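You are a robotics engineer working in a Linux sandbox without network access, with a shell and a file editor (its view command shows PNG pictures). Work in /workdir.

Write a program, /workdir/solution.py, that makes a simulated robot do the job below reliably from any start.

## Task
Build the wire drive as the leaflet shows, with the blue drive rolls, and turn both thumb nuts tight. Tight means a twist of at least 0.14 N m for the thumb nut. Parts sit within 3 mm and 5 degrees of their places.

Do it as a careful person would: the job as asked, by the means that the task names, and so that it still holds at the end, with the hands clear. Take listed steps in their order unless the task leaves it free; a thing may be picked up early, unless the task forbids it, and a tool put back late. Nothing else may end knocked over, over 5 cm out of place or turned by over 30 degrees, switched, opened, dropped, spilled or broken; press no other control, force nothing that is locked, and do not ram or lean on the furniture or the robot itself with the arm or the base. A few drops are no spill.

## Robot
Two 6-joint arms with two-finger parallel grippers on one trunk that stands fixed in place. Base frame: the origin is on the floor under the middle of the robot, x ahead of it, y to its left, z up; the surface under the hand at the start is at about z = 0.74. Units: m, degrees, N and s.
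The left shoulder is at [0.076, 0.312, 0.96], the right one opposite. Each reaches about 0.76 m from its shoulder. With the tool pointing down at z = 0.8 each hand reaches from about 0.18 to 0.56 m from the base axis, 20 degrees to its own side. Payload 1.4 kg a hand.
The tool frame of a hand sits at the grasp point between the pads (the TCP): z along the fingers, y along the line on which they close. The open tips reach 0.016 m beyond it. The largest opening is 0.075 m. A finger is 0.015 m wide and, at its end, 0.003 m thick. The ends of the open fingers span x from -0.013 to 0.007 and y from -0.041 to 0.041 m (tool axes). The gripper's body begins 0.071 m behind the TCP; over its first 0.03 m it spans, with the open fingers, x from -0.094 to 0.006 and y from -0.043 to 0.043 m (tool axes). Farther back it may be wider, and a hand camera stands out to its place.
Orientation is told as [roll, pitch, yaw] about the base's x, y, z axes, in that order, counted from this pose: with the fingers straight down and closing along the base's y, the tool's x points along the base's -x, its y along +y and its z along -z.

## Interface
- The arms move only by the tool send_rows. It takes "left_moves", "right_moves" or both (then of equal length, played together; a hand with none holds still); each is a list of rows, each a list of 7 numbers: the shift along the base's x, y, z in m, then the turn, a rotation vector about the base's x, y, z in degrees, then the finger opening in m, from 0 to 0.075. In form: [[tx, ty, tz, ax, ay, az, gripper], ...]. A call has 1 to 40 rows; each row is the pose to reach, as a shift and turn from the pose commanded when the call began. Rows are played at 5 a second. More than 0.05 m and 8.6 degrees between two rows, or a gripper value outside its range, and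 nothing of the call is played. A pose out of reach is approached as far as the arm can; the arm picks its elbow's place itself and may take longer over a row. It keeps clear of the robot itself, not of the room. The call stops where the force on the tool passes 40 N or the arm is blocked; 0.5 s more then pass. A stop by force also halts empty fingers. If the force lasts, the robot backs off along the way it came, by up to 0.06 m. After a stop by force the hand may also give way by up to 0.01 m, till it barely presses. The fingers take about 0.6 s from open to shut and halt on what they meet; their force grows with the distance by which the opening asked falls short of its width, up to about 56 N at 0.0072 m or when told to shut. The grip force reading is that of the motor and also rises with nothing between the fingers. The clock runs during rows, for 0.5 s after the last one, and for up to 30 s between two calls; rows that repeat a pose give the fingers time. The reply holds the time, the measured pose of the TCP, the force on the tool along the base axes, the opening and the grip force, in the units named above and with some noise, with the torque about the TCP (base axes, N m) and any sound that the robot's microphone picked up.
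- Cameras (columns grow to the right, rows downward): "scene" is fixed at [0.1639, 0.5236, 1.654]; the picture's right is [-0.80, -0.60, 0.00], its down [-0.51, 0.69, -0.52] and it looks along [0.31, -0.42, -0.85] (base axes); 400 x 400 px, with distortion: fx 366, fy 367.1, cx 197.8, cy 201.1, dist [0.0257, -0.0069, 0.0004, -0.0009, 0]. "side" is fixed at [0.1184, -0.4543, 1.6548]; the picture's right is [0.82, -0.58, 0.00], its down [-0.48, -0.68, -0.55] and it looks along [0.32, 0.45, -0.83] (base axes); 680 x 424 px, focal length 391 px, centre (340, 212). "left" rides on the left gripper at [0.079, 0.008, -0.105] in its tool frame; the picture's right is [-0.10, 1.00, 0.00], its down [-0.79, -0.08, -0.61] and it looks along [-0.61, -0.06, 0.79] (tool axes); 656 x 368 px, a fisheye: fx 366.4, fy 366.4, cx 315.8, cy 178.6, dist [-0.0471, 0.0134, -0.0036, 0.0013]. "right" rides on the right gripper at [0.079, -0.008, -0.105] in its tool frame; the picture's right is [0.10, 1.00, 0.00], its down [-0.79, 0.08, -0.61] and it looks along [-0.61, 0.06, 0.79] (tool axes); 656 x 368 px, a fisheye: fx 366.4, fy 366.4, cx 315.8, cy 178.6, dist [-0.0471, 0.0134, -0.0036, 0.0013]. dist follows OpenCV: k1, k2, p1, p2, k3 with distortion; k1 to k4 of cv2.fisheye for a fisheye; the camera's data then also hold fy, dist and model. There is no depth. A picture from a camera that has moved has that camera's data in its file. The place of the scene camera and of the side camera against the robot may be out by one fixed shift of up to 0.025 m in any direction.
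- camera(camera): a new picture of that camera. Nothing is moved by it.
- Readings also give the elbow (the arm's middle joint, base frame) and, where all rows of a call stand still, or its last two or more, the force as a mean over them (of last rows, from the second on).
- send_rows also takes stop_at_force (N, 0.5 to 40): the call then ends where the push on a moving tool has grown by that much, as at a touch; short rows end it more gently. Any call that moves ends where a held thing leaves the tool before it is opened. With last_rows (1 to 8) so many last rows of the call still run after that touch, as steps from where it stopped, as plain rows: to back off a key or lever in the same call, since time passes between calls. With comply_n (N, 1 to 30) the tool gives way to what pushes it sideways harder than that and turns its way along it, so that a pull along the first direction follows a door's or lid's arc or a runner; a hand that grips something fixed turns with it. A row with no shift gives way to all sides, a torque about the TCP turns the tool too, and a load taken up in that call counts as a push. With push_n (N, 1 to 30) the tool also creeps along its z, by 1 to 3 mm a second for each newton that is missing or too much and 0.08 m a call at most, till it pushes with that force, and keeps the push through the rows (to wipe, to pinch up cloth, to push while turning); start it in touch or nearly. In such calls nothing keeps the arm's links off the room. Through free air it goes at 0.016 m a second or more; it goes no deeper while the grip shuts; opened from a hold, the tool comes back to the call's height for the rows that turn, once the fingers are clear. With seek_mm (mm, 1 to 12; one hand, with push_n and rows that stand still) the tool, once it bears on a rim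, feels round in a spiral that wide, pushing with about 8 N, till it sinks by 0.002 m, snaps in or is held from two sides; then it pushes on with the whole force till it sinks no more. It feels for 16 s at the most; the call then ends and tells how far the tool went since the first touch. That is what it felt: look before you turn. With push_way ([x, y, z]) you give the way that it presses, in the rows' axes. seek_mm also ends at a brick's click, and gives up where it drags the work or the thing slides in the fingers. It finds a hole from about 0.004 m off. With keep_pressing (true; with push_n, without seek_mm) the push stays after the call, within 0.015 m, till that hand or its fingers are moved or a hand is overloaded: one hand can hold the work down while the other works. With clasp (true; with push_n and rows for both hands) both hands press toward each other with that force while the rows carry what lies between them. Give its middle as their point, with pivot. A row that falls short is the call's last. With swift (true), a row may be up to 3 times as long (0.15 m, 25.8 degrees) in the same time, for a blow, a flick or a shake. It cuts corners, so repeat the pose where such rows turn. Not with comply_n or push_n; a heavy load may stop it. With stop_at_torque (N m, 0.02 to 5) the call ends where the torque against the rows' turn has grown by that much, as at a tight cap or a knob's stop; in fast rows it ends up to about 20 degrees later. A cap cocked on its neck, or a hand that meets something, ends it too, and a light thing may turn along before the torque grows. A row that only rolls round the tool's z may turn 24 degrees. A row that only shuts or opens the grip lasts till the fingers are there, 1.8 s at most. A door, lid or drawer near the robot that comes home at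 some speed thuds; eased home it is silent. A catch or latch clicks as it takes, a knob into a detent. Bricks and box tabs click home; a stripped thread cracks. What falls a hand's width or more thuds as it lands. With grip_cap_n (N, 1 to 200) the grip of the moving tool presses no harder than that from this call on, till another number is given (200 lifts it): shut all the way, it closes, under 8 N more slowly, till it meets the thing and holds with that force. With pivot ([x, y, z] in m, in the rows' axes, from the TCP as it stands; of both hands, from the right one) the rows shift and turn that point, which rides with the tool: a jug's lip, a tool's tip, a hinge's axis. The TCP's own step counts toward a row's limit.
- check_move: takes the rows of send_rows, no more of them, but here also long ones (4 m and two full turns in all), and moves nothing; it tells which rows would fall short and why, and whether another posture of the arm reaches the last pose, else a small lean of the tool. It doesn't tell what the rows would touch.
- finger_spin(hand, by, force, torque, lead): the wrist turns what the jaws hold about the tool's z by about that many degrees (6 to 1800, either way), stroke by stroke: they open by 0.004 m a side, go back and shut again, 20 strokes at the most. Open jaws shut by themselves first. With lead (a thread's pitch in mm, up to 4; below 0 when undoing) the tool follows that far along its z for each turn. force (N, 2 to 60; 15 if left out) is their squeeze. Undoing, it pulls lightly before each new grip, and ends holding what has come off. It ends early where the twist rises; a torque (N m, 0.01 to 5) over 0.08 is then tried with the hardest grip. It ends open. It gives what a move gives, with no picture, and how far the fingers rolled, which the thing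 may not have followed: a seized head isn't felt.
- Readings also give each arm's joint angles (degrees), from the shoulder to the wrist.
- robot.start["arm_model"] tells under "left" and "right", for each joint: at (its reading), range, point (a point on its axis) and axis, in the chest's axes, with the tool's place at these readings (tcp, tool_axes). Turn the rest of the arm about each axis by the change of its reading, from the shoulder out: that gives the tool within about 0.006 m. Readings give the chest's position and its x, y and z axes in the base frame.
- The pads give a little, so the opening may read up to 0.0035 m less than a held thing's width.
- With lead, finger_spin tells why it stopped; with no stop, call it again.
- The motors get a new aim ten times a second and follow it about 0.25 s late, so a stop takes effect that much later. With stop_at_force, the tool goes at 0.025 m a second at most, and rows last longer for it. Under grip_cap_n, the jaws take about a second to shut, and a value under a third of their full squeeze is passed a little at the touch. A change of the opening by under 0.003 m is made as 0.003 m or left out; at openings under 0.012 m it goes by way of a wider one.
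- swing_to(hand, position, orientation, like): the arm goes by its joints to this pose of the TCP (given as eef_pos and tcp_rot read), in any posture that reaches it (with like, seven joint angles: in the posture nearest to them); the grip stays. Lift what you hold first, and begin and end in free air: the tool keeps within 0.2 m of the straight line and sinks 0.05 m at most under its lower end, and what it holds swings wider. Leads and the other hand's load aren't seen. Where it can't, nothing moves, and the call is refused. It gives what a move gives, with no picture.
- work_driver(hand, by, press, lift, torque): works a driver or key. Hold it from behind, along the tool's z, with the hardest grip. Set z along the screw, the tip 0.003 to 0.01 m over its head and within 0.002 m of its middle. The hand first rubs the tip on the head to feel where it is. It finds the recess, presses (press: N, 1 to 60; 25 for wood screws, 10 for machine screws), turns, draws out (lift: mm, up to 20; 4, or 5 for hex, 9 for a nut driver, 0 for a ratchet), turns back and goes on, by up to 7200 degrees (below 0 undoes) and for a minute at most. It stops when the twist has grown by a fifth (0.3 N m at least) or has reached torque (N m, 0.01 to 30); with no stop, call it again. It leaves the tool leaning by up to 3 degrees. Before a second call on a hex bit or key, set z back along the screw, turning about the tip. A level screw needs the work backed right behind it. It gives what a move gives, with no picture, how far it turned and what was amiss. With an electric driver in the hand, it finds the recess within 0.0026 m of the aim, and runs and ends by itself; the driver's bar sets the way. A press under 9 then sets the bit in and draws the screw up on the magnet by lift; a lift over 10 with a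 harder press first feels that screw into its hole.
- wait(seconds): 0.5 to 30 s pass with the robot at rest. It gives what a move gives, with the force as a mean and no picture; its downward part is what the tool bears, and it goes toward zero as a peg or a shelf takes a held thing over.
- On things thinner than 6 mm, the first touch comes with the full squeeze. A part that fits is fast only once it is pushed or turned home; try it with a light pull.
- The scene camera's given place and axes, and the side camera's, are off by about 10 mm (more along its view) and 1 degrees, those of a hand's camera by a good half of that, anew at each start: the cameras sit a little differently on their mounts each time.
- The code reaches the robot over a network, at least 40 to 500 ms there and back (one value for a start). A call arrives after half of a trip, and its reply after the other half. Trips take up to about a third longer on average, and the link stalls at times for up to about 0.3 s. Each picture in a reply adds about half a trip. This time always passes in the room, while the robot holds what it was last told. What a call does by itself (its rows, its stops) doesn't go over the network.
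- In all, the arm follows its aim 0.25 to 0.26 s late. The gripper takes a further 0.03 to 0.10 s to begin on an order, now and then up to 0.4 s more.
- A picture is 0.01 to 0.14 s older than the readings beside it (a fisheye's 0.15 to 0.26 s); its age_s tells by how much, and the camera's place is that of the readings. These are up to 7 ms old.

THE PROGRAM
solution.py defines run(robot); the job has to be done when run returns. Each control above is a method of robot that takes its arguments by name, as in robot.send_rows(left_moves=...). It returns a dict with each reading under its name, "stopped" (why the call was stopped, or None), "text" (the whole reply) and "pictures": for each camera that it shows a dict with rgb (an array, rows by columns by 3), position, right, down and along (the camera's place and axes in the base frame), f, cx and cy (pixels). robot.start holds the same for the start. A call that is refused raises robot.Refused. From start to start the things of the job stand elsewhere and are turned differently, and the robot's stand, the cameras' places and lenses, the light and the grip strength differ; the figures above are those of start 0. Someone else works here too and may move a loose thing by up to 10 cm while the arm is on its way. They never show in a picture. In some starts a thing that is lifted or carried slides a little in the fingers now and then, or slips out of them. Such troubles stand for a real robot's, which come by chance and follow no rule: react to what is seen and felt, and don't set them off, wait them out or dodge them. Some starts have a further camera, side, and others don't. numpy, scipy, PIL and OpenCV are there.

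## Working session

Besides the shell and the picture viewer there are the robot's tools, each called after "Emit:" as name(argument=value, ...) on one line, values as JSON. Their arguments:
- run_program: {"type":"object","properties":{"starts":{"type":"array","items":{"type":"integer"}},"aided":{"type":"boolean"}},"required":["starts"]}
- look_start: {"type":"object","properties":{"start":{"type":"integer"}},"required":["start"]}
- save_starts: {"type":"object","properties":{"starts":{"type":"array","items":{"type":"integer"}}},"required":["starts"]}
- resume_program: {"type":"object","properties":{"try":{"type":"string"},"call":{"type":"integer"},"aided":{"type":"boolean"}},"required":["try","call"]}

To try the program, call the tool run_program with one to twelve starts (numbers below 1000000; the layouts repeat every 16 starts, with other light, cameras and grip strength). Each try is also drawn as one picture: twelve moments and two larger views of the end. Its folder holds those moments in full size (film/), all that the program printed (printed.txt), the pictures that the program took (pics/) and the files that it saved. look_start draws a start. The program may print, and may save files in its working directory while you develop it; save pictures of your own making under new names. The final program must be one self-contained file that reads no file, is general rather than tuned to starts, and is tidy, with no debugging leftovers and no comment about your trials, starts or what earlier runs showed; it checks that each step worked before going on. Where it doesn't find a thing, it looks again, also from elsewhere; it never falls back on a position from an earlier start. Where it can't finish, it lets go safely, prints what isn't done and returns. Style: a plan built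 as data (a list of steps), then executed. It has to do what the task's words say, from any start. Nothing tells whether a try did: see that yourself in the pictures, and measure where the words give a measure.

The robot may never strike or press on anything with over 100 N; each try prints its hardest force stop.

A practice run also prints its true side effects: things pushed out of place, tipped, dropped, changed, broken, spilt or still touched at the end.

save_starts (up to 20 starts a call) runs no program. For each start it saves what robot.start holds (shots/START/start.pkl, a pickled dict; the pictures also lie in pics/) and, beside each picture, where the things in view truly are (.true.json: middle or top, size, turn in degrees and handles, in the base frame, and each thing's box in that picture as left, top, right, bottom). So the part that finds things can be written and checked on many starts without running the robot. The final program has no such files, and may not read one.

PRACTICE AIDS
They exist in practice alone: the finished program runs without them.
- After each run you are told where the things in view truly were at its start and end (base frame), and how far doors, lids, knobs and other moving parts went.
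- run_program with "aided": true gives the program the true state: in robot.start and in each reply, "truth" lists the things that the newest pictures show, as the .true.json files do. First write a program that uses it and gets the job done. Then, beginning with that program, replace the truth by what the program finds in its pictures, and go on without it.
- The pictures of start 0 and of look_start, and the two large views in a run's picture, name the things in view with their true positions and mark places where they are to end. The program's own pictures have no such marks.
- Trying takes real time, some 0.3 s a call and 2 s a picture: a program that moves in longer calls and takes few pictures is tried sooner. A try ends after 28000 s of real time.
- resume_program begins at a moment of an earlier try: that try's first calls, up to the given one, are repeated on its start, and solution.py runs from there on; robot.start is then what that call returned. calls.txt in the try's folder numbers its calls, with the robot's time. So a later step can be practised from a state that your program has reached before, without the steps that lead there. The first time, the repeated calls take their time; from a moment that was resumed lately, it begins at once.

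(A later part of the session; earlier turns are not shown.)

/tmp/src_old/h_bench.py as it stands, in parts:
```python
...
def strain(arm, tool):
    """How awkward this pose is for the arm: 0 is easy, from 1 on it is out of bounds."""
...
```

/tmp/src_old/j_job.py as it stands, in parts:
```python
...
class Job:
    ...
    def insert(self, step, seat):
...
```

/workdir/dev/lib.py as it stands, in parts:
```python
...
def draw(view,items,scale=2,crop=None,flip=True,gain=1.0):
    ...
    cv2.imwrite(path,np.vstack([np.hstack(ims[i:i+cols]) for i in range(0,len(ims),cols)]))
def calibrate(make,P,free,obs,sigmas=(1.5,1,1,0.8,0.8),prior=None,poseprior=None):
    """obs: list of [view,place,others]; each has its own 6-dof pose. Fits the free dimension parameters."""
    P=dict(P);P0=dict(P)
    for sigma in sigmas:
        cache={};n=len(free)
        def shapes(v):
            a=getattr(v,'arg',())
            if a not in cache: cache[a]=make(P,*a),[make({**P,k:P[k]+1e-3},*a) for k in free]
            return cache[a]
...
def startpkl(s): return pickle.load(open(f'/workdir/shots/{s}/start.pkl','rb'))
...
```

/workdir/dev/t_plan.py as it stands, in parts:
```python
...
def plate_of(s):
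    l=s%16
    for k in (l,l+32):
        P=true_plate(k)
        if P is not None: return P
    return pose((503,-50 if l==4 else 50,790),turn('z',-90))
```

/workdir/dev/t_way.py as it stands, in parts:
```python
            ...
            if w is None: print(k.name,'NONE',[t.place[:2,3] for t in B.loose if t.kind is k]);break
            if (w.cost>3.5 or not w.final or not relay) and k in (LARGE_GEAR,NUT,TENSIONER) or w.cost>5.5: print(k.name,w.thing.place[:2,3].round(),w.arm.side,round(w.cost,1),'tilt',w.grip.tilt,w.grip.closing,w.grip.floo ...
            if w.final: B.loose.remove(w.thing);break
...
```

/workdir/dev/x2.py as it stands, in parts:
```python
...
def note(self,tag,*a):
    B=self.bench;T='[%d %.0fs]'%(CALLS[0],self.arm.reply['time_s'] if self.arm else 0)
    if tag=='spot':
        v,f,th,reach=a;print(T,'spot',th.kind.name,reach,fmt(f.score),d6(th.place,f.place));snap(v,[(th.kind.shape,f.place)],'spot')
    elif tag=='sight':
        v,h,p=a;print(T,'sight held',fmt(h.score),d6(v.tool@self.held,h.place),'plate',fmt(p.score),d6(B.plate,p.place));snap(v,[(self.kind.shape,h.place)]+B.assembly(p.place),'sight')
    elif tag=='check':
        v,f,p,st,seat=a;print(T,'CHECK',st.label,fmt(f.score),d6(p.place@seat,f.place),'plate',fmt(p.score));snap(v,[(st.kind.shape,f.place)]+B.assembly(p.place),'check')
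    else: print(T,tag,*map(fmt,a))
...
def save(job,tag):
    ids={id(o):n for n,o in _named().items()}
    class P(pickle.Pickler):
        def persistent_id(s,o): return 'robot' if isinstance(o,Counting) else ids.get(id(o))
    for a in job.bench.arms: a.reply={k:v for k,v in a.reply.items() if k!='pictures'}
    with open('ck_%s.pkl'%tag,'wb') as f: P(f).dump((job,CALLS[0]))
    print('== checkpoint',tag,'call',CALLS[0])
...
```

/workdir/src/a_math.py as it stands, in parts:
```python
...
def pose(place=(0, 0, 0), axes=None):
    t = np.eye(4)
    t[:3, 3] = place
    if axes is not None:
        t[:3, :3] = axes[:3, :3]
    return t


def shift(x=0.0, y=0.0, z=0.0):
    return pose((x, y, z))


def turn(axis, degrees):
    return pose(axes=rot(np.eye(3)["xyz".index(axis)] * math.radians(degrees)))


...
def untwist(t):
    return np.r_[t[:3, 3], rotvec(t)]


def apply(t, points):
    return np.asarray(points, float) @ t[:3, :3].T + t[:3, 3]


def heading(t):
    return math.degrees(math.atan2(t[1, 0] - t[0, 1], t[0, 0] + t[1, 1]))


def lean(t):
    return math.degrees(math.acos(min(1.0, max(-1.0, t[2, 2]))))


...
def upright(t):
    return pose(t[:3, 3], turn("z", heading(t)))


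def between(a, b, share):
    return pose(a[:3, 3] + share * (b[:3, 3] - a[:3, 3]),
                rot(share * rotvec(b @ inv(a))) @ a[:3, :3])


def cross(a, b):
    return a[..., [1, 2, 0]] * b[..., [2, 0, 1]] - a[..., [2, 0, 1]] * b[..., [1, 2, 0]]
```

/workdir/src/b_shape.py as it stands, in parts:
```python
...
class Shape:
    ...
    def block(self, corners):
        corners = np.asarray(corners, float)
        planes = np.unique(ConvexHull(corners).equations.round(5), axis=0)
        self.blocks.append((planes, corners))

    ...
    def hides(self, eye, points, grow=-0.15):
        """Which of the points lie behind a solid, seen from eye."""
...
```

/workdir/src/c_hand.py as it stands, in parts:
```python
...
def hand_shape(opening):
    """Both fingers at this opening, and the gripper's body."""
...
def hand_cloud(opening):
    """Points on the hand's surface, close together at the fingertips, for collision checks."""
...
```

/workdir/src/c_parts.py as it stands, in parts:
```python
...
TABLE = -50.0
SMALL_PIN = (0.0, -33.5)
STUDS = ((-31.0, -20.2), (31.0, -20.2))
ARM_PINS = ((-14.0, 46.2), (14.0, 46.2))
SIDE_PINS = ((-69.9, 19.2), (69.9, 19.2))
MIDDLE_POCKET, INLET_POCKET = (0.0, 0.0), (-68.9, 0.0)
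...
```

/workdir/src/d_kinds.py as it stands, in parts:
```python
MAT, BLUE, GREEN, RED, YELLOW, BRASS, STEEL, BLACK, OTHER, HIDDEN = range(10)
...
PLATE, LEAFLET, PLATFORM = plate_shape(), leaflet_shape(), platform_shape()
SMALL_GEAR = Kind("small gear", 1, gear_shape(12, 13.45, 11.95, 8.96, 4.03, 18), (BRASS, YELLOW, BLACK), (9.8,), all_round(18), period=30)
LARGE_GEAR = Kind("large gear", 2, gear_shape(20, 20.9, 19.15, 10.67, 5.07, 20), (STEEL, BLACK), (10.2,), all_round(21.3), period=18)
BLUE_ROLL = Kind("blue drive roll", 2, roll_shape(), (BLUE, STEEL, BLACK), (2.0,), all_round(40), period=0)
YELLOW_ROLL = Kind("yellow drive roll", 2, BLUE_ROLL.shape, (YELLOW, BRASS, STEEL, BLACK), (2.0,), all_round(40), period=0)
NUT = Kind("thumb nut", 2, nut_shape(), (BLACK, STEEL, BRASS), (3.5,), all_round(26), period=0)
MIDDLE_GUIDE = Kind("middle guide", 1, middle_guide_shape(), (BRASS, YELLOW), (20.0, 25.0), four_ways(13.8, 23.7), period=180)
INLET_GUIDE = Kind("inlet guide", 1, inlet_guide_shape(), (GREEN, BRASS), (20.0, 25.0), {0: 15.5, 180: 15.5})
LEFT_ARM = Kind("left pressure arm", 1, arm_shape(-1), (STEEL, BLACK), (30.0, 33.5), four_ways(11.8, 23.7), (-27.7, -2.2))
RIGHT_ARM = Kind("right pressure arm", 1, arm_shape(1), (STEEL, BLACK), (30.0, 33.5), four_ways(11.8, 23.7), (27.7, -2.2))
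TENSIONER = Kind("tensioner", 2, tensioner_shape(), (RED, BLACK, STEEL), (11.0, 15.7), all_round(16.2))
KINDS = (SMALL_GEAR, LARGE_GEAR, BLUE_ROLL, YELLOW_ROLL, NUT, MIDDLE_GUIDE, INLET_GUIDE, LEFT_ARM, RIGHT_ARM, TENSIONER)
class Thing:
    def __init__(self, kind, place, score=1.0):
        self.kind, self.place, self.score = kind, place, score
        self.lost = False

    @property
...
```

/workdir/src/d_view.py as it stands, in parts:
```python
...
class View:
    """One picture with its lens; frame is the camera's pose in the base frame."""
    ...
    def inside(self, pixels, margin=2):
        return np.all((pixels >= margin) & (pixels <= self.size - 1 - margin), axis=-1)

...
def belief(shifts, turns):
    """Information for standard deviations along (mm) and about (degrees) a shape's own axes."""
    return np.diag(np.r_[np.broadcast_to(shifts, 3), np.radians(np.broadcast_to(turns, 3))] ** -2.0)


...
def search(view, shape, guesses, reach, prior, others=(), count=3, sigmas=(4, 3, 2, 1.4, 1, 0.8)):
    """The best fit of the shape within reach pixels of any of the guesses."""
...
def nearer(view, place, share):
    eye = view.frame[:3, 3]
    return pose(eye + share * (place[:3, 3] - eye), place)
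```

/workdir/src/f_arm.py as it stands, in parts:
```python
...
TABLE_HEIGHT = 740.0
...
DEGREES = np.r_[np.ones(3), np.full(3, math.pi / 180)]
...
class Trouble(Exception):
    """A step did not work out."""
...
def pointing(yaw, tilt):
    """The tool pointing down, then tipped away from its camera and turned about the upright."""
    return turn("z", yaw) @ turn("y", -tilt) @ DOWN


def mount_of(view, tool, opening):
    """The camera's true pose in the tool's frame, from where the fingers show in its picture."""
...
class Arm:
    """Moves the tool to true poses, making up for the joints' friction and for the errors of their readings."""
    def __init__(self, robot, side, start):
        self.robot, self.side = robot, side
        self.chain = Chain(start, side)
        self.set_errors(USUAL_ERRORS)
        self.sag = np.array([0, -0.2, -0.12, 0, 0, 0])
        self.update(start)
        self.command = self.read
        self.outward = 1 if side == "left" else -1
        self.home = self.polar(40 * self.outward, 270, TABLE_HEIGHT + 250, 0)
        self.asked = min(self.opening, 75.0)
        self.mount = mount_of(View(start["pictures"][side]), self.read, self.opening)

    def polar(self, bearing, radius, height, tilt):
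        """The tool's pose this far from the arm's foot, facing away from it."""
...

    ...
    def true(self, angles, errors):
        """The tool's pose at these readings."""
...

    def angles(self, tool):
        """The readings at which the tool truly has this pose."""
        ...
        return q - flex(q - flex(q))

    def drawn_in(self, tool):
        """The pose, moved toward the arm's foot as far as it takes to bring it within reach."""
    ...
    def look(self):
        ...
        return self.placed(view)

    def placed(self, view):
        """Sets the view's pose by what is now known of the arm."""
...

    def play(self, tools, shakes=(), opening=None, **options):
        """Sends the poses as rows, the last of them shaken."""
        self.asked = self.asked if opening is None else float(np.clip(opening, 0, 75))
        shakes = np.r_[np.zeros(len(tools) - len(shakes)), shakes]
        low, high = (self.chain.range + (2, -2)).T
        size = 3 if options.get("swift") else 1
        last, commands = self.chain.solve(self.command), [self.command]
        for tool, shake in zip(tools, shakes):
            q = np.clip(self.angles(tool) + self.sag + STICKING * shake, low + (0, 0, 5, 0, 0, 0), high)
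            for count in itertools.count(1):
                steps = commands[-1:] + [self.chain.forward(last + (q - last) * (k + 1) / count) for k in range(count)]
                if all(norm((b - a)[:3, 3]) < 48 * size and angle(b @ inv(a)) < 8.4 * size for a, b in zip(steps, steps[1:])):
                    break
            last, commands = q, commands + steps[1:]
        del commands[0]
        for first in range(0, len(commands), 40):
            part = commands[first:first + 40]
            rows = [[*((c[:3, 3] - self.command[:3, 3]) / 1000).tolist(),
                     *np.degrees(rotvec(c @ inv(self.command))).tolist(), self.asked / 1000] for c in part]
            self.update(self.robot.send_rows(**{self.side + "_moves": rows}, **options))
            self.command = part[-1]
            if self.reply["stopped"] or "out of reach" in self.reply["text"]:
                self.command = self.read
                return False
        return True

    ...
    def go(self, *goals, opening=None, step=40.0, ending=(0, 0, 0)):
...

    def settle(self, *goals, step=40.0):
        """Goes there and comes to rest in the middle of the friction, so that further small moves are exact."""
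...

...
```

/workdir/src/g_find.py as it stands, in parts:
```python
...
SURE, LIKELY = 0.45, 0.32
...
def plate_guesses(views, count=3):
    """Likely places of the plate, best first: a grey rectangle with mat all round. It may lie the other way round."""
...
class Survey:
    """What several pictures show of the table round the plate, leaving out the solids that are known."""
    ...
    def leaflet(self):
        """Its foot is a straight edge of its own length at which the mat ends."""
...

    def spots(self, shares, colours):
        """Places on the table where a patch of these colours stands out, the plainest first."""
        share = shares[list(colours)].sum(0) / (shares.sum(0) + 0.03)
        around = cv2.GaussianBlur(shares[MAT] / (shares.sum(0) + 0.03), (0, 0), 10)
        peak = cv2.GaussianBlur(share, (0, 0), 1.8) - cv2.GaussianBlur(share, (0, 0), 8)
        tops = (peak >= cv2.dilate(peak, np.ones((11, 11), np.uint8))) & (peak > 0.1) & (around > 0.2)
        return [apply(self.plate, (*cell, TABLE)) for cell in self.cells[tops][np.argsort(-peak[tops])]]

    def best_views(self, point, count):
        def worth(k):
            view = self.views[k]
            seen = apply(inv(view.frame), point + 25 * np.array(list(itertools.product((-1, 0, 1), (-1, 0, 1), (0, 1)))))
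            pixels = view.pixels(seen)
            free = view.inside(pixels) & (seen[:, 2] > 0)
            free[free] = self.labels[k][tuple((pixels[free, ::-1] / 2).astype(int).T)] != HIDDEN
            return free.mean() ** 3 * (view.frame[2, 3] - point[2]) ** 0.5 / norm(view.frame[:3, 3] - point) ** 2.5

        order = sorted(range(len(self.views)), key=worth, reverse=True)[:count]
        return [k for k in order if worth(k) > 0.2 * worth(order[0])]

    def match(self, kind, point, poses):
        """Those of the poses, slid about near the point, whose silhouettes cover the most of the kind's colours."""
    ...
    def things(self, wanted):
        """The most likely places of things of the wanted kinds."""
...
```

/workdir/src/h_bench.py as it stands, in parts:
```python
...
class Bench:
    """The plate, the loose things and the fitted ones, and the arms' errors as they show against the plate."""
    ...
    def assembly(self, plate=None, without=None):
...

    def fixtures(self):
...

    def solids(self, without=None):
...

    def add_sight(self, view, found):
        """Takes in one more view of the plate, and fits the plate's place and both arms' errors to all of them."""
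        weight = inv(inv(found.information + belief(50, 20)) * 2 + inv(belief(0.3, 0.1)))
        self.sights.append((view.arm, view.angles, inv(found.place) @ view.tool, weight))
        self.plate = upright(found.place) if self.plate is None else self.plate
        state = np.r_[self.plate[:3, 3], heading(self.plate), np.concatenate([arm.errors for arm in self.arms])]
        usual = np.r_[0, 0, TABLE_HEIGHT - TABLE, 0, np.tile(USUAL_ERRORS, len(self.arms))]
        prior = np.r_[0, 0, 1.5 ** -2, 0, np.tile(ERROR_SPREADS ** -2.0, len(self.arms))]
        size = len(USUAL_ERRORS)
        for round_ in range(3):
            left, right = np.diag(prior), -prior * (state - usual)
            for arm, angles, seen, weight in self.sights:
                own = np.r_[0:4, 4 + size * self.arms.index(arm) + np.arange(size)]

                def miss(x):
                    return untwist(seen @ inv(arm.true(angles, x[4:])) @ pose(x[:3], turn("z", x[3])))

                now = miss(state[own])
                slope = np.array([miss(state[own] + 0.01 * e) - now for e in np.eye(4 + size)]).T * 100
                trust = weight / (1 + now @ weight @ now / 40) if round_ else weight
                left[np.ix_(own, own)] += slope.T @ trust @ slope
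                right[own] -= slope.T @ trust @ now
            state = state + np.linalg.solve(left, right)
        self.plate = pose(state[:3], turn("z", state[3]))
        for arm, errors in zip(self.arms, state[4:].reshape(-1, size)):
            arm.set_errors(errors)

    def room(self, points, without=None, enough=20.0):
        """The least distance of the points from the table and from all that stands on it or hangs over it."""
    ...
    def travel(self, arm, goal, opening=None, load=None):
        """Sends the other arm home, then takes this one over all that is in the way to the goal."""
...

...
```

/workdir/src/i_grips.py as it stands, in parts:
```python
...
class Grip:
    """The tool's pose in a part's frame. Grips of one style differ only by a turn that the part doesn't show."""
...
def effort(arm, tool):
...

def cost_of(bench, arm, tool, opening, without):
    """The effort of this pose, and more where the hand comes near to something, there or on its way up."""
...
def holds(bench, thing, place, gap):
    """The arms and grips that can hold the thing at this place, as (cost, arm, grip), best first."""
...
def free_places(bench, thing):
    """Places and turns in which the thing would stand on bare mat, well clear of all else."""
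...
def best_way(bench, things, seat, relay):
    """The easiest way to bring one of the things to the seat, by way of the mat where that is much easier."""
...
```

```bash
cd /workdir; python3 - <<'E'
p='src/g_find.py';s=open(p).read()
s=s.replace('''    def spots(self, shares, colours):''','''    def bare(self):
        """Points near the plate that have mat, or loose things on it, all round them."""
        shares = self.shares(0)
        mat = np.uint8(shares[MAT] > 0.5 * shares.sum(0))
        mat = cv2.erode(cv2.morphologyEx(mat, cv2.MORPH_CLOSE, np.ones((21, 21), np.uint8)), np.ones((17, 17), np.uint8))
        cells = self.cells[::10, ::10][mat[::10, ::10] > 0]
        return apply(self.plate, [(*cell, TABLE) for cell in cells if norm(cell) < 330] or np.zeros((0, 3)))

    def spots(self, shares, colours):''')
s=s.replace('''    def best_views(self, point, count):
        def worth(k):
            view = self.views[k]
            seen = apply(inv(view.frame), point + 25 * np.array(list(itertools.product((-1, 0, 1), (-1, 0, 1), (0, 1)))))
            pixels = view.pixels(seen)
            free = view.inside(pixels) & (seen[:, 2] > 0)
            free[free] = self.labels[k][tuple((pixels[free, ::-1] / 2).astype(int).T)] != HIDDEN
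            return free.mean() ** 3 * (view.frame[2, 3] - point[2]) ** 0.5 / norm(view.frame[:3, 3] - point) ** 2.5
''','''    def shown(self, k, points):
        """The share of the points that picture k shows."""
        seen = apply(inv(self.views[k].frame), points)
        pixels = self.views[k].pixels(seen)
        free = self.views[k].inside(pixels) & (seen[:, 2] > 0)
        free[free] = self.labels[k][tuple((pixels[free, ::-1] / 2).astype(int).T)] != HIDDEN
        return free.mean()

    def best_views(self, point, count):
        def worth(k):
            eye = self.views[k].frame[:3, 3]
            around = point + 25 * np.array(list(itertools.product((-1, 0, 1), (-1, 0, 1), (0, 1))))
            return self.shown(k, around) ** 3 * max(eye[2] - point[2], 1) ** 0.5 / norm(eye - point) ** 2.5
''')
open(p,'w').write(s)
p='src/h_bench.py';s=open(p).read()
s=s.replace('''        self.sights.append((view.arm, view.angles, inv(found.place) @ view.tool, weight))
        self.plate = upright(found.place) if self.plate is None else self.plate
''','''        self.plate = self.plate if self.sights else upright(found.place)
        self.sights.append((view.arm, view.angles, inv(found.place) @ view.tool, weight))
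''')
open(p,'w').write(s)
p='src/d_kinds.py';s=open(p).read()
s=s.replace('''    def __init__(self, kind, place, score=1.0):
        self.kind, self.place, self.score = kind, place, score
        self.lost = False
''','''    """One part; when it is lost, place tells where it was last."""

    def __init__(self, kind, place, score=1.0):
        self.kind, self.place, self.score = kind, place, score
        self.lost = False
''')
open(p,'w').write(s)
E
cat > src/j_scout.py <<'E'


# ---------------------------------------------------------------- looking round

def bearing(arm, point):
    x, y = point[:2] - arm.chain.base[:2]
    return math.degrees(math.atan2(y, x))


def viewpoint(target, yaw, tilt, distance):
    """The tool's pose from which its camera sees the target beside the fingers, from this far."""
    tool = pointing(yaw, tilt)
    return pose(target - apply(tool, (79 - 0.45 * distance, 0, -105 + 0.89 * distance)), tool)


class Scout:
    """Finds the plate, the leaflet and the loose things with the hands' cameras."""

    def __init__(self, bench):
        self.bench, self.views = bench, []

    def look_from(self, arm, tool):
        self.bench.travel(arm, tool, opening=75)
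        self.views.append(arm.look())
        return self.views[-1]

    def survey(self, solids):
        return Survey([view.arm.placed(view) for view in self.views], self.bench.plate, solids)

    def guesses(self, pictures):
        """Where the plate may be: by each fixed camera, then by a sweep of the hands."""
        for name in ("scene", "side"):
            if name in pictures:
                yield from plate_guesses([View(pictures[name])])
        for arm, side in itertools.product(self.bench.arms, (70, 35, 0, -30)):
            self.look_from(arm, arm.polar(side * arm.outward, 280, TABLE_HEIGHT + 250, 10))
        yield from plate_guesses(self.views)

    def find_plate(self, pictures):
        """Returns the arm that saw it."""
        bench = self.bench
        for guess in self.guesses(pictures):
            bench.plate = guess
            arm = min(bench.arms, key=lambda a: norm(guess[:3, 3] - a.chain.base))
            tilt = np.clip(math.degrees(math.atan2(norm((guess[:3, 3] - arm.chain.base)[:2]) - 200, 290)) - 27, 0, 35)
            view = self.look_from(arm, arm.polar(np.clip(bearing(arm, guess[:3, 3]), -90, 90), 280, TABLE_HEIGHT + 250, tilt))
            starts = [nearer(view, guess, k) @ turn("z", a + b) for a in (0, 180) for b in (-8, 0, 8) for k in (0.9, 1, 1.1)]
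            found = fit([view], PLATE, search(view, PLATE, starts, 70, belief(30, 6), count=6).place, belief(30, 6))
            LOG("first", found.score, found.place[:3, 3], heading(found.place), lean(found.place))
            if found.score > 0.35 and found.length > 400:
                bench.add_sight(view, found)
                return arm
        raise Trouble("the plate was not found")

    def calibrate(self, arm):
        """Looks at the plate in five postures that differ as much as they can."""
        bench, centre = self.bench, self.bench.plate[:3, 3]
        tools = [viewpoint(centre, bearing(arm, centre) + yaw, tilt, distance)
                 for yaw in range(-75, 76, 15) for tilt in (0, 10, 20, 30, 38) for distance in (230, 260, 300)]
        options = [(tool, arm.angles(tool)) for tool in tools if strain(arm, tool) < 0.67 and tool[2, 3] > centre[2] + 85]
        chosen = sorted(options, key=lambda o: strain(arm, o[0]) + abs(o[1][5]) / 100 - o[0][2, 3] / 200)[:1]
        while 0 < len(chosen) < 5:
            chosen.append(max(options, key=lambda o: min(norm((o[1] - q) * (2, 2, 1, 1, 1, 0.5)) for _, q in chosen)))
        for tool, _ in chosen[:1] + sorted(chosen[1:], key=lambda o: o[1][5]):
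            view = self.look_from(arm, tool)
            found = search(view, PLATE, [bench.plate], 60, belief(10, 3))
            LOG("calibrate", arm.side, found.score, untwist(inv(bench.plate) @ found.place) / DEGREES)
            if found.score > 0.3:
                bench.add_sight(view, found)

    def covered(self, arm, tool, cells):
        """Which of the points the arm's camera shows well from this pose."""
        frame = tool @ arm.mount
        seen = apply(inv(frame), cells)
        good = arm.lens.inside(arm.lens.pixels(seen), 15) & (norm(seen, axis=1) < 500) & (seen[:, 2] > 0)
        for shape, place in [(hand_shape(75), tool)] + self.bench.assembly() + self.bench.fixtures():
            good[good] = ~shape.hides(apply(inv(place), frame[:3, 3]), apply(inv(place), cells[good]), 4)
        return good

    def table_points(self):
        """The table's points round the plate that an arm can reach."""
        cells = apply(self.bench.plate, [(x, y, TABLE + 10) for x in range(-500, 501, 20) for y in range(-260, 321, 20)])
        reach = np.min([norm((cells - arm.chain.base)[:, :2], axis=1) for arm in self.bench.arms], axis=0)
        return cells[(reach > 150) & (reach < 720)]

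    def tour(self, arms, cells, enough):
        """Poses from which the arms add the most to what the pictures show of these points, in a handy order."""
        options = []
        for arm, side, (radius, height, tilt) in itertools.product(
                arms, range(-48, 109, 12), ((230, 250, -24), (290, 250, -10), (330, 250, 3), (420, 225, 8))):
            tool = arm.polar(side * arm.outward, radius, TABLE_HEIGHT + height, tilt)
            if strain(arm, tool) < 0.85 and self.bench.room(apply(tool, hand_cloud(75))) > 15:
                options.append((arm, tool, self.covered(arm, tool, cells)))
        worth = 0.25 ** sum((self.covered(view.arm, view.tool, cells) for view in self.views), np.zeros(len(cells)))
        chosen = []
        while options and len(chosen) < 12:
            arm, tool, good = options.pop(int(np.argmax([worth @ option[2] for option in options])))
            if worth @ good < enough * len(cells):
                break
            worth[good] *= 0.25
            chosen.append((arm, tool))
        return sorted(chosen, key=lambda c: (arms.index(c[0]), bearing(c[0], c[1][:3, 3]) * c[0].outward))

    def take_stock(self, pictures):
        """Finds the plate, learns the arms' errors against it, and finds all else that is on the table."""
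        bench = self.bench
        first = self.find_plate(pictures)
        arms = sorted(bench.arms, key=lambda arm: arm is not first)
        for k, arm in enumerate(arms):
            self.calibrate(arm)
            bench.leaflet = self.survey(bench.assembly()).leaflet()
            for _, tool in (stop for stop in self.tour(arms[k:], self.table_points(), 0.02) if stop[0] is arm):
                self.look_from(arm, tool)
        bench.leaflet = self.survey(bench.assembly()).leaflet()
        survey = self.survey(bench.solids())
        bench.bare = survey.bare()
        bench.loose = [Thing(kind, bench.plate) for kind in KINDS for _ in range(kind.count)]
        for thing in bench.loose:
            thing.lost = True
        self.enter_finds(survey)
        LOG("stock", self)
        self.views = []

    def enter_finds(self, survey):
        """Gives the lost things the places that the survey finds for them; they stay lost where it is doubtful."""
        lost = [thing for thing in self.bench.loose if thing.lost]
        for found in survey.things([thing.kind for thing in lost]):
            thing = min((t for t in lost if t.kind is found.kind), key=lambda t: norm(t.middle - found.middle))
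            lost.remove(thing)
            if not found.kind.round and found.kind.period < 360 and abs(heading(inv(thing.place) @ found.place)) > 90:
                found.place = found.place @ turn("z", 180)
            LOG("found", found.kind.name, found.score, found.place[:3, 3], heading(found.place))
            if found.score > LIKELY or thing.place is self.bench.plate:
                thing.place, thing.lost = found.place, found.score <= LIKELY

    def find_lost(self):
        """Looks for the lost things, first where they were last and then ever farther afield."""
        bench, cells = self.bench, self.table_points()
        for reach, enough in ((130, 0.12), (260, 0.05), (2000, 0.02), (2000, 0.004)):
            lost = [thing for thing in bench.loose if thing.lost]
            if not lost:
                break
            near = cells[np.min([norm((cells - thing.middle)[:, :2], axis=1) for thing in lost], axis=0) < reach]
            for arm, tool in self.tour(bench.arms, near, enough) if len(near) else ():
                self.look_from(arm, tool)
            if self.views:
                self.enter_finds(self.survey(bench.solids()))
        self.views = []
        bench.loose = [thing for thing in bench.loose if not (thing.lost and thing.kind is YELLOW_ROLL)]
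        for thing in bench.loose:
            if thing.lost:
                raise Trouble("a %s was not found" % thing.kind.name)

    def confirm(self, view, target):
        """Makes sure that the target and its neighbours are still where they were seen."""
        bench = self.bench
        survey = Survey([view], bench.plate, bench.assembly() + bench.fixtures())
        for thing in bench.loose:
            shown = survey.shown(0, apply(thing.place, thing.kind.shape.skin[::5]))
            if norm(thing.middle - target.middle) < 140 and shown > (0.4 if thing is target else 0.9):
                fill, _, place = survey.match(thing.kind, thing.middle - (0, 0, thing.kind.shape.centre[2]), [pose(axes=thing.place)])[0]
                LOG("confirm", thing.kind.name, shown, fill, (place - thing.place)[:2, 3])
                thing.lost = fill < 0.2 or norm((place - thing.place)[:2, 3]) > 17
        if any(thing.lost for thing in bench.loose):
            raise Trouble("something has been moved")
E
cat > src/k_plan.py <<'E'


# ---------------------------------------------------------------- the plan, in the leaflet's order

class Step:
    """What to do with which part: its seat on the plate, and how high over the seat it first meets its pin or pocket.

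    A part with a swing goes on turned by that many degrees and is then swung shut.
    """

    def __init__(self, action, label, kind, seat, entry, swing=0.0):
        self.action, self.label, self.kind, self.seat, self.entry, self.swing = action, label, kind, seat, entry, swing


PLAN = [
    Step("fit", "small gear", SMALL_GEAR, shift(*SMALL_PIN, 0), 14.5),
    Step("fit", "left large gear", LARGE_GEAR, shift(*STUDS[0], 0), 28.1),
    Step("fit", "right large gear", LARGE_GEAR, shift(*STUDS[1], 0), 28.1),
    Step("fit", "left blue roll", BLUE_ROLL, shift(*STUDS[0], 8.3), 11.7),
    Step("fit", "right blue roll", BLUE_ROLL, shift(*STUDS[1], 8.3), 11.7),
    Step("start", "left thumb nut", NUT, shift(*STUDS[0], 20.3), 7.8),
    Step("tighten", "left thumb nut", NUT, shift(*STUDS[0], 20.3), 7.8),
    Step("start", "right thumb nut", NUT, shift(*STUDS[1], 20.3), 7.8),
    Step("tighten", "right thumb nut", NUT, shift(*STUDS[1], 20.3), 7.8),
    Step("fit", "middle guide", MIDDLE_GUIDE, shift(*MIDDLE_POCKET, -6.5), 6.5),
    Step("fit", "inlet guide", INLET_GUIDE, shift(*INLET_POCKET, -6.5), 6.5),
    Step("fit", "left pressure arm", LEFT_ARM, shift(*ARM_PINS[0], 0), 28.9, -5.0),
    Step("fit", "right pressure arm", RIGHT_ARM, shift(*ARM_PINS[1], 0), 28.9, 5.0),
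    Step("fit", "left tensioner", TENSIONER, shift(*SIDE_PINS[0], 0), 21.0),
    Step("fit", "right tensioner", TENSIONER, shift(*SIDE_PINS[1], 0), 21.0),
]
E
cat > src/l_job.py <<'E'


# ---------------------------------------------------------------- doing the job

PITCH = 1.25
TRIES = 7


def zigzag(count, size=1.3):
    return np.r_[size * (-1.0) ** np.arange(count - 4), 0.9, -0.7, 0, 0]


def offset(goal, place):
    """Shifts (mm) and turns (degrees) of the place against the goal."""
    return untwist(inv(goal) @ place) / DEGREES


class Load:
    """A thing in the fingers: held is its pose in the tool as last seen, expected where the pads should have it."""

    def __init__(self, thing, grip, held):
        self.thing, self.grip, self.kind = thing, grip, thing.kind
        closing = math.degrees(math.atan2(-held[1, 0], held[1, 1]))
        self.contact = pose((*self.kind.hold, grip.floor + 3), turn("z", 90 * round(closing / 90) if self.kind.flat else closing))
        now = held @ self.contact
        squared = pose(now[:3, 3] * (1, 0, 1), rot(cross(now[:3, 1], np.array([0, 1.0, 0]))) @ now[:3, :3])
        self.held = self.expected = squared @ inv(self.contact)

    def firmness(self, slack=1.0):
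        """How well the pads fix the thing; slack widens it for sliding and pivoting between them."""
        axes = self.contact[:3, :3].T
        change = np.block([[axes, axes @ cross(self.contact[:3, 3], np.eye(3))], [np.zeros((3, 3)), axes]])
        return change.T @ belief((1.2 * slack, 0.4, 1.2 * slack), (0.6, 0.8 * slack, 0.3 if self.kind.flat else 5)) @ change

    def slides(self):
        """Poses in the tool to which the thing may have slid."""
        moves = [shift(x, 0, z) for x in (-4, 0, 4) for z in (0, -4, -8)] + [turn("y", a) for a in (-20, -10, 10, 20)]
        return [self.held @ self.contact @ move @ inv(self.contact) for move in moves]


class Job:
    """Carries out the steps of the plan; plate is the plate's place as the working hand last saw it."""

    def __init__(self, robot):
        self.bench = Bench([Arm(robot, side, robot.start) for side in ("left", "right")])
        self.scout = Scout(self.bench)
        self.arm = self.load = self.plate = None

    # ---- taking and letting go

    def spot(self, view, thing, reach):
        """Takes the thing's place from the picture, searching within reach pixels."""
        kind, others = thing.kind, self.bench.solids(thing)
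        if reach:
            yaws = np.arange(4) * kind.period / 4 if kind.round and kind.period else (0,)
            found = search(view, kind.shape, [thing.place @ turn("z", a) for a in yaws], reach, belief((6, 6, 2), (0.3, 0.3, 8)), others)
        else:
            found = fit([view], kind.shape, thing.place, belief((1.5, 1.5, 1), (0.3, 0.3, 2)), others)
        LOG("spot", view, found, thing, reach)
        if found.score < 0.22:
            thing.lost = True
            raise Trouble("the %s is not where it was seen" % kind.name)
        thing.place = upright(found.place)

    def take(self, way, gap=PICKING_GAP):
        bench, arm, thing, grip, planned = self.bench, way.arm, way.thing, way.grip, way.thing.place

        def grasp(rise=0.0):
            place = pose(thing.place[:3, 3], planned) if thing.kind.round else thing.place
            return arm.drawn_in(shift(z=rise) @ place @ grip.tool)

        self.arm, above = arm, max(thing.kind.height + 16, 36) - grip.floor
        bench.travel(arm, grasp(above), opening=grip.width + gap)
        view = arm.look()
        if gap == PICKING_GAP:
            self.scout.confirm(view, thing)
        self.spot(view, thing, 30)
        if gap == PICKING_GAP and cost_of(bench, arm, grasp(), grip.width + gap, thing) == math.inf:
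            raise Trouble("the %s needs another grip" % thing.kind.name)
        arm.settle(grasp(above), grasp(above), grasp(), step=12)
        for _ in range(3):
            self.spot(arm.look(), thing, 0)
            miss = offset(grasp(), arm.tool)[:3]
            LOG("at grasp", miss)
            if np.all(np.abs(miss) < (2.0, 2.3, 1.7)):
                break
            arm.settle(grasp(5), pose(0.5 * (arm.aim - arm.tool)[:3, 3]) @ grasp(), step=3)
        arm.grip(0, grip_cap_n=200)
        LOG("closed", arm.opening, grip.width)
        if not -4 < arm.opening - grip.width < 2:
            thing.lost = True
            self.let_go(grip.width + gap)
            raise Trouble("the fingers did not get the %s" % thing.kind.name)
        self.load = Load(thing, grip, inv(arm.tool) @ thing.place)
        bench.loose.remove(thing)

    def let_go(self, opening):
        arm = self.arm
        arm.play([arm.tool] * 3)
        arm.grip(opening)
        self.load = None
        arm.go(arm.drawn_in(shift(z=15) @ arm.aim), arm.drawn_in(shift(z=38) @ arm.aim), step=8)

    def held_place(self):
        if self.arm.opening < self.load.grip.width - 5:
            raise Trouble("the %s slipped from the fingers" % self.load.kind.name)
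        return self.arm.tool @ self.load.held

    def tool_for(self, place, rise=0.0):
        return self.arm.drawn_in(shift(z=rise) @ place @ inv(self.load.held))

    def sight(self):
        """Looks where the held thing sits in the fingers, and where the plate lies from here."""
        self.held_place()
        view, bench, load = self.arm.look(), self.bench, self.load
        shape, others = load.kind.shape, bench.assembly()
        held = fit([view], shape, view.tool @ load.held, load.firmness(), others, view.tool @ load.expected)
        slid = max((fit([view], shape, view.tool @ start, load.firmness(4), others) for start in load.slides()), key=lambda f: f.score)
        LOG("sight", view, held, slid, self)
        if slid.score > held.score + 0.05:
            held, load.expected = slid, inv(view.tool) @ slid.place
        load.held = inv(view.tool) @ held.place
        self.plate = fit([view], PLATE, bench.plate, belief(1.5, 0.3), others[1:] + [(shape, held.place)]).place
        LOG("plate", view, self)

    def lower(self, goal, depth, wiggle=0.0):
        """Lowers the held thing and presses it down, aiming this much deeper than the goal."""
        count = math.ceil(max(offset(goal, self.held_place())[2] + depth, 5) / 2.5)
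        start, end = self.arm.aim, self.tool_for(goal, -depth)
        tools = [between(start, end, (k + 1) / count) for k in range(count)]
        tools += [self.tool_for(goal @ turn("z", wiggle * a), -depth) for a in (0.5, 1, 0.3, -0.3, -1, -0.5) * bool(wiggle) + (0,) * 6]
        self.arm.play(tools, zigzag(len(tools)))
        LOG("lower", offset(goal, self.held_place()))

    def set_down(self, place):
        """Stands the held thing on the mat."""
        bench, thing, width = self.bench, self.load.thing, self.load.grip.width
        bench.travel(self.arm, self.tool_for(place, 30), load=self.load)
        self.sight()
        self.arm.settle(self.tool_for(place, 8), step=8)
        self.lower(place, 6)
        thing.place = upright(self.held_place())
        thing.place[2, 3] = place[2, 3]
        bench.loose.append(thing)
        self.let_go(width + PICKING_GAP)

    def fetch(self, step):
        """Takes up a part for this step. Returns the pose on the plate in which it is to go on."""
        bench = self.bench
        for relay in (True, False, False):
            way = best_way(bench, [t for t in bench.loose if t.kind is step.kind], bench.plate @ step.seat @ turn("z", step.swing), relay)
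            if way is None or way.cost == math.inf:
                break
            LOG("way", step.label, way)
            self.take(way)
            end = way.end @ turn("z", heading(way.grip.tool @ self.load.held) * step.kind.round)
            if way.final:
                return inv(bench.plate) @ end
            self.set_down(end)
        raise Trouble("no arm can bring the %s" % step.label)

    # ---- putting parts on

    def feel(self, goal, entry, aside):
        """Lands the thing a little short of its pin or pocket and slides it over it. Returns its height over the goal."""
        arm = self.arm
        frame = turn("z", bearing(arm, goal[:3, 3]))[:3, :3]
        arm.settle(self.tool_for(pose(frame @ (-2, aside, entry + 6)) @ goal), step=6)
        LOG("felt from", frame.T @ (self.held_place() - goal)[:3, 3])
        path = [(-2, z) for z in (4, 2.5, 1, -0.5, -2, -3.5, -5, -6.5)] + [(r, -7) for r in (-1, 0, 1, 0, -1.5, -3, -4.5, -3, -1.5)]
        path += [(0, -9)] + [(0, -11)] * 4
        wiggle = np.sin(np.arange(len(path)) * 1.1) * np.r_[np.zeros(6), np.full(len(path) - 10, 2.0 * self.load.kind.flat), np.zeros(4)]
        arm.play([self.tool_for(pose(frame @ (r, aside, entry + z)) @ goal @ turn("z", a)) for (r, z), a in zip(path, wiggle)], zigzag(len(path)))
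        LOG("felt to", aside, entry, frame.T @ (self.held_place() - goal)[:3, 3])
        return offset(goal, self.held_place())[2]

    def landings(self, step, goal):
        """Lands the held thing on its pin or pocket again and again, and yields its height over the goal each time."""
        clear = max(step.entry, STUD_TOP - goal[2, 3] if step.kind is BLUE_ROLL else 0)
        self.bench.travel(self.arm, self.tool_for(self.bench.plate @ goal, clear + 16), load=self.load)
        self.sight()
        for aside in (0, 0, 1, -1, 0, 2, -2):
            self.arm.go(self.tool_for(self.plate @ goal, clear + 8), step=6)
            self.sight()
            yield self.feel(self.plate @ goal, step.entry, aside)

    def push_home(self, step, goal):
        """Presses the held thing down to its seat, swings it shut and lets it go."""
        self.lower(self.plate @ goal, 7)
        seat = goal if step.kind.round else step.seat @ turn("z", -step.swing / 8)
        if step.swing:
            self.lower(self.plate @ seat, 3)
        for _ in range(3):
            self.sight()
            miss = offset(self.plate @ seat, self.held_place())
            LOG("pushed", miss)
            if miss[2] < 2.0:
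                break
            self.lower(self.plate @ seat, 11, 9.0 if step.kind.round else 2.0)
        if miss[2] > step.entry - 3:
            raise Trouble("the %s did not go down" % step.label)
        self.bench.fitted[step.label] = Thing(step.kind, seat)
        self.let_go(self.load.grip.width + PLACING_GAP)

    def inspect(self, step, view):
        """Measures the fitted part in the picture. Returns its pose on the plate."""
        bench, thing = self.bench, self.bench.fitted[step.label]
        self.plate = fit([view], PLATE, bench.plate, belief(1.5, 0.3), bench.assembly()[1:]).place
        seat = self.plate @ pose(step.seat[:3, 3], thing.place)
        yaws = np.arange(3) * step.kind.period / 3 if step.kind.round else (0, -8, 8)
        starts = [seat @ turn("z", a) for a in sorted(set(yaws))] + [seat @ shift(z=z) for z in (3.5, 7, 11)]
        found = max((fit([view], step.kind.shape, start, belief((0.7, 0.7, 3), (1, 1, 5)), bench.assembly(self.plate, thing)) for start in starts),
                    key=lambda f: f.score)
        LOG("inspect", view, found, step, self)
        if found.score < 0.22:
            self.unfit(step, seat).lost = True
            raise Trouble("the %s is not on the plate" % step.label)
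        return inv(self.plate) @ found.place

    def unfit(self, step, place):
        """Counts a fitted part among the loose ones again."""
        thing = self.bench.fitted.pop(step.label)
        thing.place = upright(place)
        self.bench.loose.append(thing)
        return thing

    def check(self, step):
        """Looks whether the part sits right, and seats it again if not."""
        for allowed in (2.0, 2.4, 2.8, 2.8):
            place = self.inspect(step, self.arm.look())
            miss = offset(step.seat, place)
            yaw = 0.0 if step.kind.round else miss[5] + step.swing / 6
            if abs(miss[2]) < allowed and abs(yaw) < allowed * (1.0 if step.swing else 1.4):
                self.bench.fitted[step.label].place = step.seat @ turn("z", heading(place))
                return
            thing = self.unfit(step, self.plate @ place)
            options = holds(self.bench, thing, thing.place, PLACING_GAP)
            if not options:
                break
            self.take(Way(*options[0], thing, thing.place), PLACING_GAP + 2)
            self.sight()
            self.push_home(step, step.seat @ turn("z", heading(inv(self.plate) @ self.held_place())))
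        raise Trouble("the %s does not sit right" % step.label)

    def fit(self, step):
        if step.label not in self.bench.fitted:
            goal = self.fetch(step)
            if not any(height < step.entry - 4 for height in self.landings(step, goal)):
                raise Trouble("the %s did not go in" % step.label)
            self.push_home(step, goal)
        self.check(step)

    # ---- the thumb nuts

    def start(self, step):
        """Turns the nut onto its stud till a light pull doesn't lift it off."""
        goal = self.fetch(step) @ turn("z", 25)
        for _ in self.landings(step, goal):
            path = [(-2, -a) for a in (*range(5, 51, 5), 50)] + [(z, -50) for z in (3, 8, 13, 17, 17, 17, 17, 17)]
            self.arm.play([self.tool_for(self.plate @ goal @ turn("z", a), z) for z, a in path], zigzag(len(path)))
            self.sight()
            height = offset(self.plate @ goal, self.held_place())[2]
            LOG("pulled", height)
            if height < step.entry + 3:
                self.bench.fitted[step.label] = Thing(NUT, shift(z=step.entry) @ step.seat)
                self.let_go(self.load.grip.width + 9)
                return
        raise Trouble("the thread did not take the %s" % step.label)

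    def tighten(self, step):
        if step.label not in self.bench.fitted:
            self.start(step)
        bench, wrench = self.bench, min((Wrench(arm, self.bench.plate @ step.seat) for arm in self.bench.arms), key=lambda w: w.cost)
        self.arm = wrench.arm
        bench.travel(self.arm, wrench.at(0, 38), opening=wrench.opening)
        height = offset(step.seat, self.inspect(step, self.arm.look()))[2]
        wrench.centre = (self.plate @ step.seat)[:3, 3]
        self.arm.settle(wrench.at(0, 26), wrench.at(0, -1), step=8)
        tight = wrench.run_down(height / PITCH * 360)
        self.let_go(wrench.opening)
        height = offset(step.seat, self.inspect(step, self.arm.look()))[2]
        if not tight or height > 2.2:
            raise Trouble("the %s is not tight yet" % step.label)
        bench.fitted[step.label].place = step.seat

    # ---- the whole job

    def recover(self):
        """After trouble: sets down what the hand holds, or notes that it is gone."""
        bench, arm, load = self.bench, self.arm, self.load
        if load is not None and arm.opening > load.grip.width - 5:
            places = sorted(free_places(bench, load.thing), key=lambda place: effort(arm, self.tool_for(place)) + norm((place - arm.tool)[:2, 3]) / 300)
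            for place in places[:30]:
                if cost_of(bench, arm, self.tool_for(place), load.grip.width + PICKING_GAP, None) < math.inf:
                    return self.set_down(place)
            raise Trouble("there is no room to set down the %s" % load.kind.name)
        if load is not None:
            load.thing.place, load.thing.lost, self.load = upright(arm.tool @ load.held), True, None
            bench.loose.append(load.thing)

    def carry_out(self, step):
        for _ in range(TRIES):
            try:
                self.recover()
                self.scout.find_lost()
                return getattr(self, step.action)(step)
            except Trouble as trouble:
                print("%s %s: %s" % (step.action, step.label, trouble))
        raise Trouble("gave up after %d tries" % TRIES)

    def withdraw(self):
        """Lets go of whatever is held and takes both hands away."""
        for action in [self.recover] + [functools.partial(self.bench.move, arm, arm.home) for arm in self.bench.arms]:
            try:
                action()
            except Trouble as trouble:
                print("While clearing the hands: %s" % trouble)


class Wrench:
    """Turns a thumb nut stroke by stroke. With the tool tilted like this, the wrist stays over the stud."""

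    GRIP = Grip(NUT, 0, 16, NUT.floors[0])

    def __init__(self, arm, seat):
        self.arm, self.centre, self.opening = arm, seat[:3, 3], self.GRIP.width + 9
        self.facing = bearing(arm, self.centre)
        self.sweep = max((a for a in range(0, 81, 5) if all(strain(arm, self.at(b, 0)) < 0.7 for b in (0, -a, a))), default=0)
        self.cost = effort(arm, self.at(0, 0)) - self.sweep / 10

    def at(self, yaw, height):
        return pose(self.centre + (0, 0, height), turn("z", self.facing + yaw)) @ self.GRIP.tool

    @property
    def yaw(self):
        return heading(self.arm.tool @ inv(self.at(0, 0)))

    def stroke(self, end, size, height, **options):
        yaws = np.linspace(self.yaw, end, math.ceil(abs(end - self.yaw) / size) + 1)[1:]
        return self.arm.play([self.arm.aim] + [self.at(a, height) for a in (*yaws, end, end, end)], (1.5, -1.1, 0), **options)

    def turn_back(self, end):
        self.arm.play([self.arm.tool] * 2)
        if not self.stroke(end, 18, -1, opening=self.opening, swift=True):
            raise Trouble("the open fingers were stopped at the nut")

    def run_down(self, left):
        """Turns the nut on with a light grip, slowly over the last of the degrees left. Tells whether it got tight."""
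        while left > -700:
            self.turn_back(self.sweep)
            far = left > 500
            free = self.stroke(-self.sweep, 16 if far else 7.5, -2, opening=0, grip_cap_n=24, stop_at_torque=0.15, swift=far)
            left -= max(self.sweep - self.yaw, 20)
            LOG("stroke", left, self.yaw, free, self.arm.opening, self.arm.moment, self.arm.tool[:3, 3] - self.at(self.yaw, 0)[:3, 3])
            if (not free or left < -300) and left < 700 and self.pull_tight():
                return True
        return False

    def pull_tight(self):
        """Turns on with the full grip till the wrist lags behind and its torque is well over what is asked."""
        arm, held_up = self.arm, 0
        self.turn_back(min(self.sweep, 30))
        arm.grip(0, grip_cap_n=200)
        for yaw in np.arange(self.yaw - 3, -min(self.sweep, 40), -3):
            if not arm.play([self.at(yaw, -2)] * 2) or arm.opening < self.GRIP.width - 4:
                break
            LOG("tight", self.yaw - yaw, arm.moment)
            held_up += self.yaw - yaw > 3.0 and arm.moment[2] > 0.38
            if held_up == 2:
                return True
        return False


def run(robot):
    job, left = Job(robot), list(PLAN)
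    try:
        job.scout.take_stock(robot.start["pictures"])
        while left:
            job.carry_out(left[0])
            LOG("done", left[0], job)
            left.pop(0)
    except (Trouble, robot.Refused) as trouble:
        print("Stopped: %s" % trouble)
    job.withdraw()
    print("Not done: " + ", ".join("%s %s" % (step.action, step.label) for step in left) if left else "The wire drive is built.")
E
python3 - <<'E'
p='/workdir/src/c_parts.py';s=open(p).read()
s=s.replace("SMALL_PIN = (0.0, -33.5)","STUD_TOP = 28.1\nSMALL_PIN = (0.0, -33.5)")
open(p,'w').write(s)
p='/workdir/src/f_arm.py';s=open(p).read()
s=s.replace('''        self.mount = mount_of(View(start["pictures"][side]), self.read, self.opening)''','''        self.lens = View(start["pictures"][side])
        self.mount = mount_of(self.lens, self.read, self.opening)''')
open(p,'w').write(s)
E
cat > dev/dbg.py <<'E'
from t_way import *
import lib as L, contextlib, traceback
N=[0];CALLS=[0];NOW=[0];T0=time.time();JOB=[None]
def fmt(x): return ('%.2f'%x) if isinstance(x,(float,np.floating)) else str(x)
def d6(a,b): return untwist(inv(a)@b)/DEGREES
def snap(view,items,tag):
    N[0]+=1;cv2.imwrite('s%03d_%s.jpg'%(CALLS[0],tag),draw(view,items,2))
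def LOG(tag,*a):
    T='[%d %.0fs]'%(CALLS[0],NOW[0])
    if tag=='spot':
        v,f,th,reach=a;print(T,'spot',th.kind.name,reach,fmt(f.score),d6(th.place,f.place));snap(v,[(th.kind.shape,f.place)],'spot')
    elif tag=='sight':
        v,h,s,J=a;print(T,'sight',fmt(h.score),d6(v.tool@J.load.held,h.place),'slid',fmt(s.score),*(['SLID',d6(v.tool@J.load.held,s.place)] if s.score>h.score+0.05 else []),end=' ')
    elif tag=='plate':
        v,J=a;print('plate',d6(J.bench.plate,J.plate)[:3]);snap(v,[(J.load.kind.shape,v.tool@J.load.held)]+J.bench.assembly(J.plate),'sight')
    elif tag=='inspect':
        v,f,st,J=a;print(T,'INSPECT',st.label,fmt(f.score),d6(J.plate@st.seat,f.place));snap(v,[(st.kind.shape,f.place)]+J.bench.assembly(J.plate,J.bench.fitted[st.label]),'check')
    elif tag=='way':
        l,w=a;print(T,'WAY',l,w.thing.place[:2,3].round(),w.arm.side,fmt(w.cost),'tilt',w.grip.tilt,'closing',w.grip.closing,w.grip.floor,'' if w.final else 'RELAY %s'%w.end[:2,3].round())
    elif tag=='stock':
        B=a[0].bench;print(T,'STOCK',len(a[0].views),'views; plate',B.plate[:3,3],fmt(heading(B.plate)),'leaflet',B.leaflet[:3,3],fmt(heading(B.leaflet)),'bare',len(B.bare),'lost',[t.kind.name for t in B.loose if t.lost],'res',np.array([untwist(s@inv(m.true(ang,m.errors))@B.plate)/DEGREES for m,ang,s,w in B.sights]).std(0))
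    elif tag=='done':
        st,J=a;i=PLAN.index(st);print(T,'DONE',i,st.action,st.label,'real %.0f cpu %.0f'%(time.time()-T0,time.process_time()));save(J,i)
    else: print(T,tag,*map(fmt,a))
L.LOG=LOG
class Counting:
    def __init__(s,r): s._r=r
    def __getattr__(s,n):
        x=getattr(s._r,n)
        if n in('start','Refused'): return x
        def f(**k):
            CALLS[0]+=1;o=x(**k);NOW[0]=o.get('time_s',NOW[0])
            if o.get('stopped') or any(w in o['text'] for w in ('out of reach','ound','click','thud','crack')): print('   !!',CALLS[0],n,o.get('stopped'),[l for l in o['text'].split('\n') if not l.startswith(('left','right','chest','time','stopped'))])
            return o
        return f
def _named():
    d={n:o for n,o in vars(L).items() if isinstance(o,(Kind,Shape))}
    return d
def save(job,tag):
    ids={id(o):n for n,o in _named().items()}
    class P(pickle.Pickler):
        def persistent_id(s,o): return 'robot' if isinstance(o,Counting) else ids.get(id(o))
    for a in job.bench.arms: a.reply={k:v for k,v in a.reply.items() if k!='pictures'};a.lens._tensor=a.lens._maps=None
    with open('ck_%s.pkl'%tag,'wb') as f: P(f).dump((job,CALLS[0]))
def load(path,robot):
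    nm=_named()
    class U(pickle.Unpickler):
        def persistent_load(s,n): return robot if n=='robot' else nm[n]
    job,CALLS[0]=U(open(path,'rb')).load();return job
def logged(f):
    def run(robot):
        with open('out.txt','w',buffering=1) as o, contextlib.redirect_stdout(o):
            try: f(Counting(robot))
            except Exception: traceback.print_exc(file=o)
    return run
def resume(path,robot,upto=99):
    job=load(path,robot);k=int(path.split('ck_')[-1][:-4])
    try:
        for st in PLAN[k+1:upto]: job.carry_out(st);LOG('done',st,job)
    except Trouble as t: print('Stopped',t)
    job.withdraw()
E
cat > solution.py <<'E'
import sys; sys.path.insert(0,'/workdir/dev')
import dbg
run=dbg.logged(dbg.L.run)
E
cd dev; python3 -c "
from dbg import *
for s in (0,4,8):
    d=startpkl(s);P=plate_of(s)
    for st in PLAN[5:9:2]:
        print(s,[(n,w.sweep,round(w.cost,1)) for n in ('left','right') for w in [Wrench(Arm(None,n,d),P@st.seat)]])
"
```

```text
0 [('left', 80, np.float64(-7.9)), ('right', 0, inf)]
0 [('left', 80, np.float64(-7.8)), ('right', 65, np.float64(-6.0))]
4 [('left', 65, np.float64(-6.0)), ('right', 80, np.float64(-7.8))]
4 [('left', 0, inf), ('right', 80, np.float64(-7.9))]
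8 [('left', 0, inf), ('right', 80, np.float64(-8.0))]
8 [('left', 0, inf), ('right', 80, np.float64(-8.0))]
```

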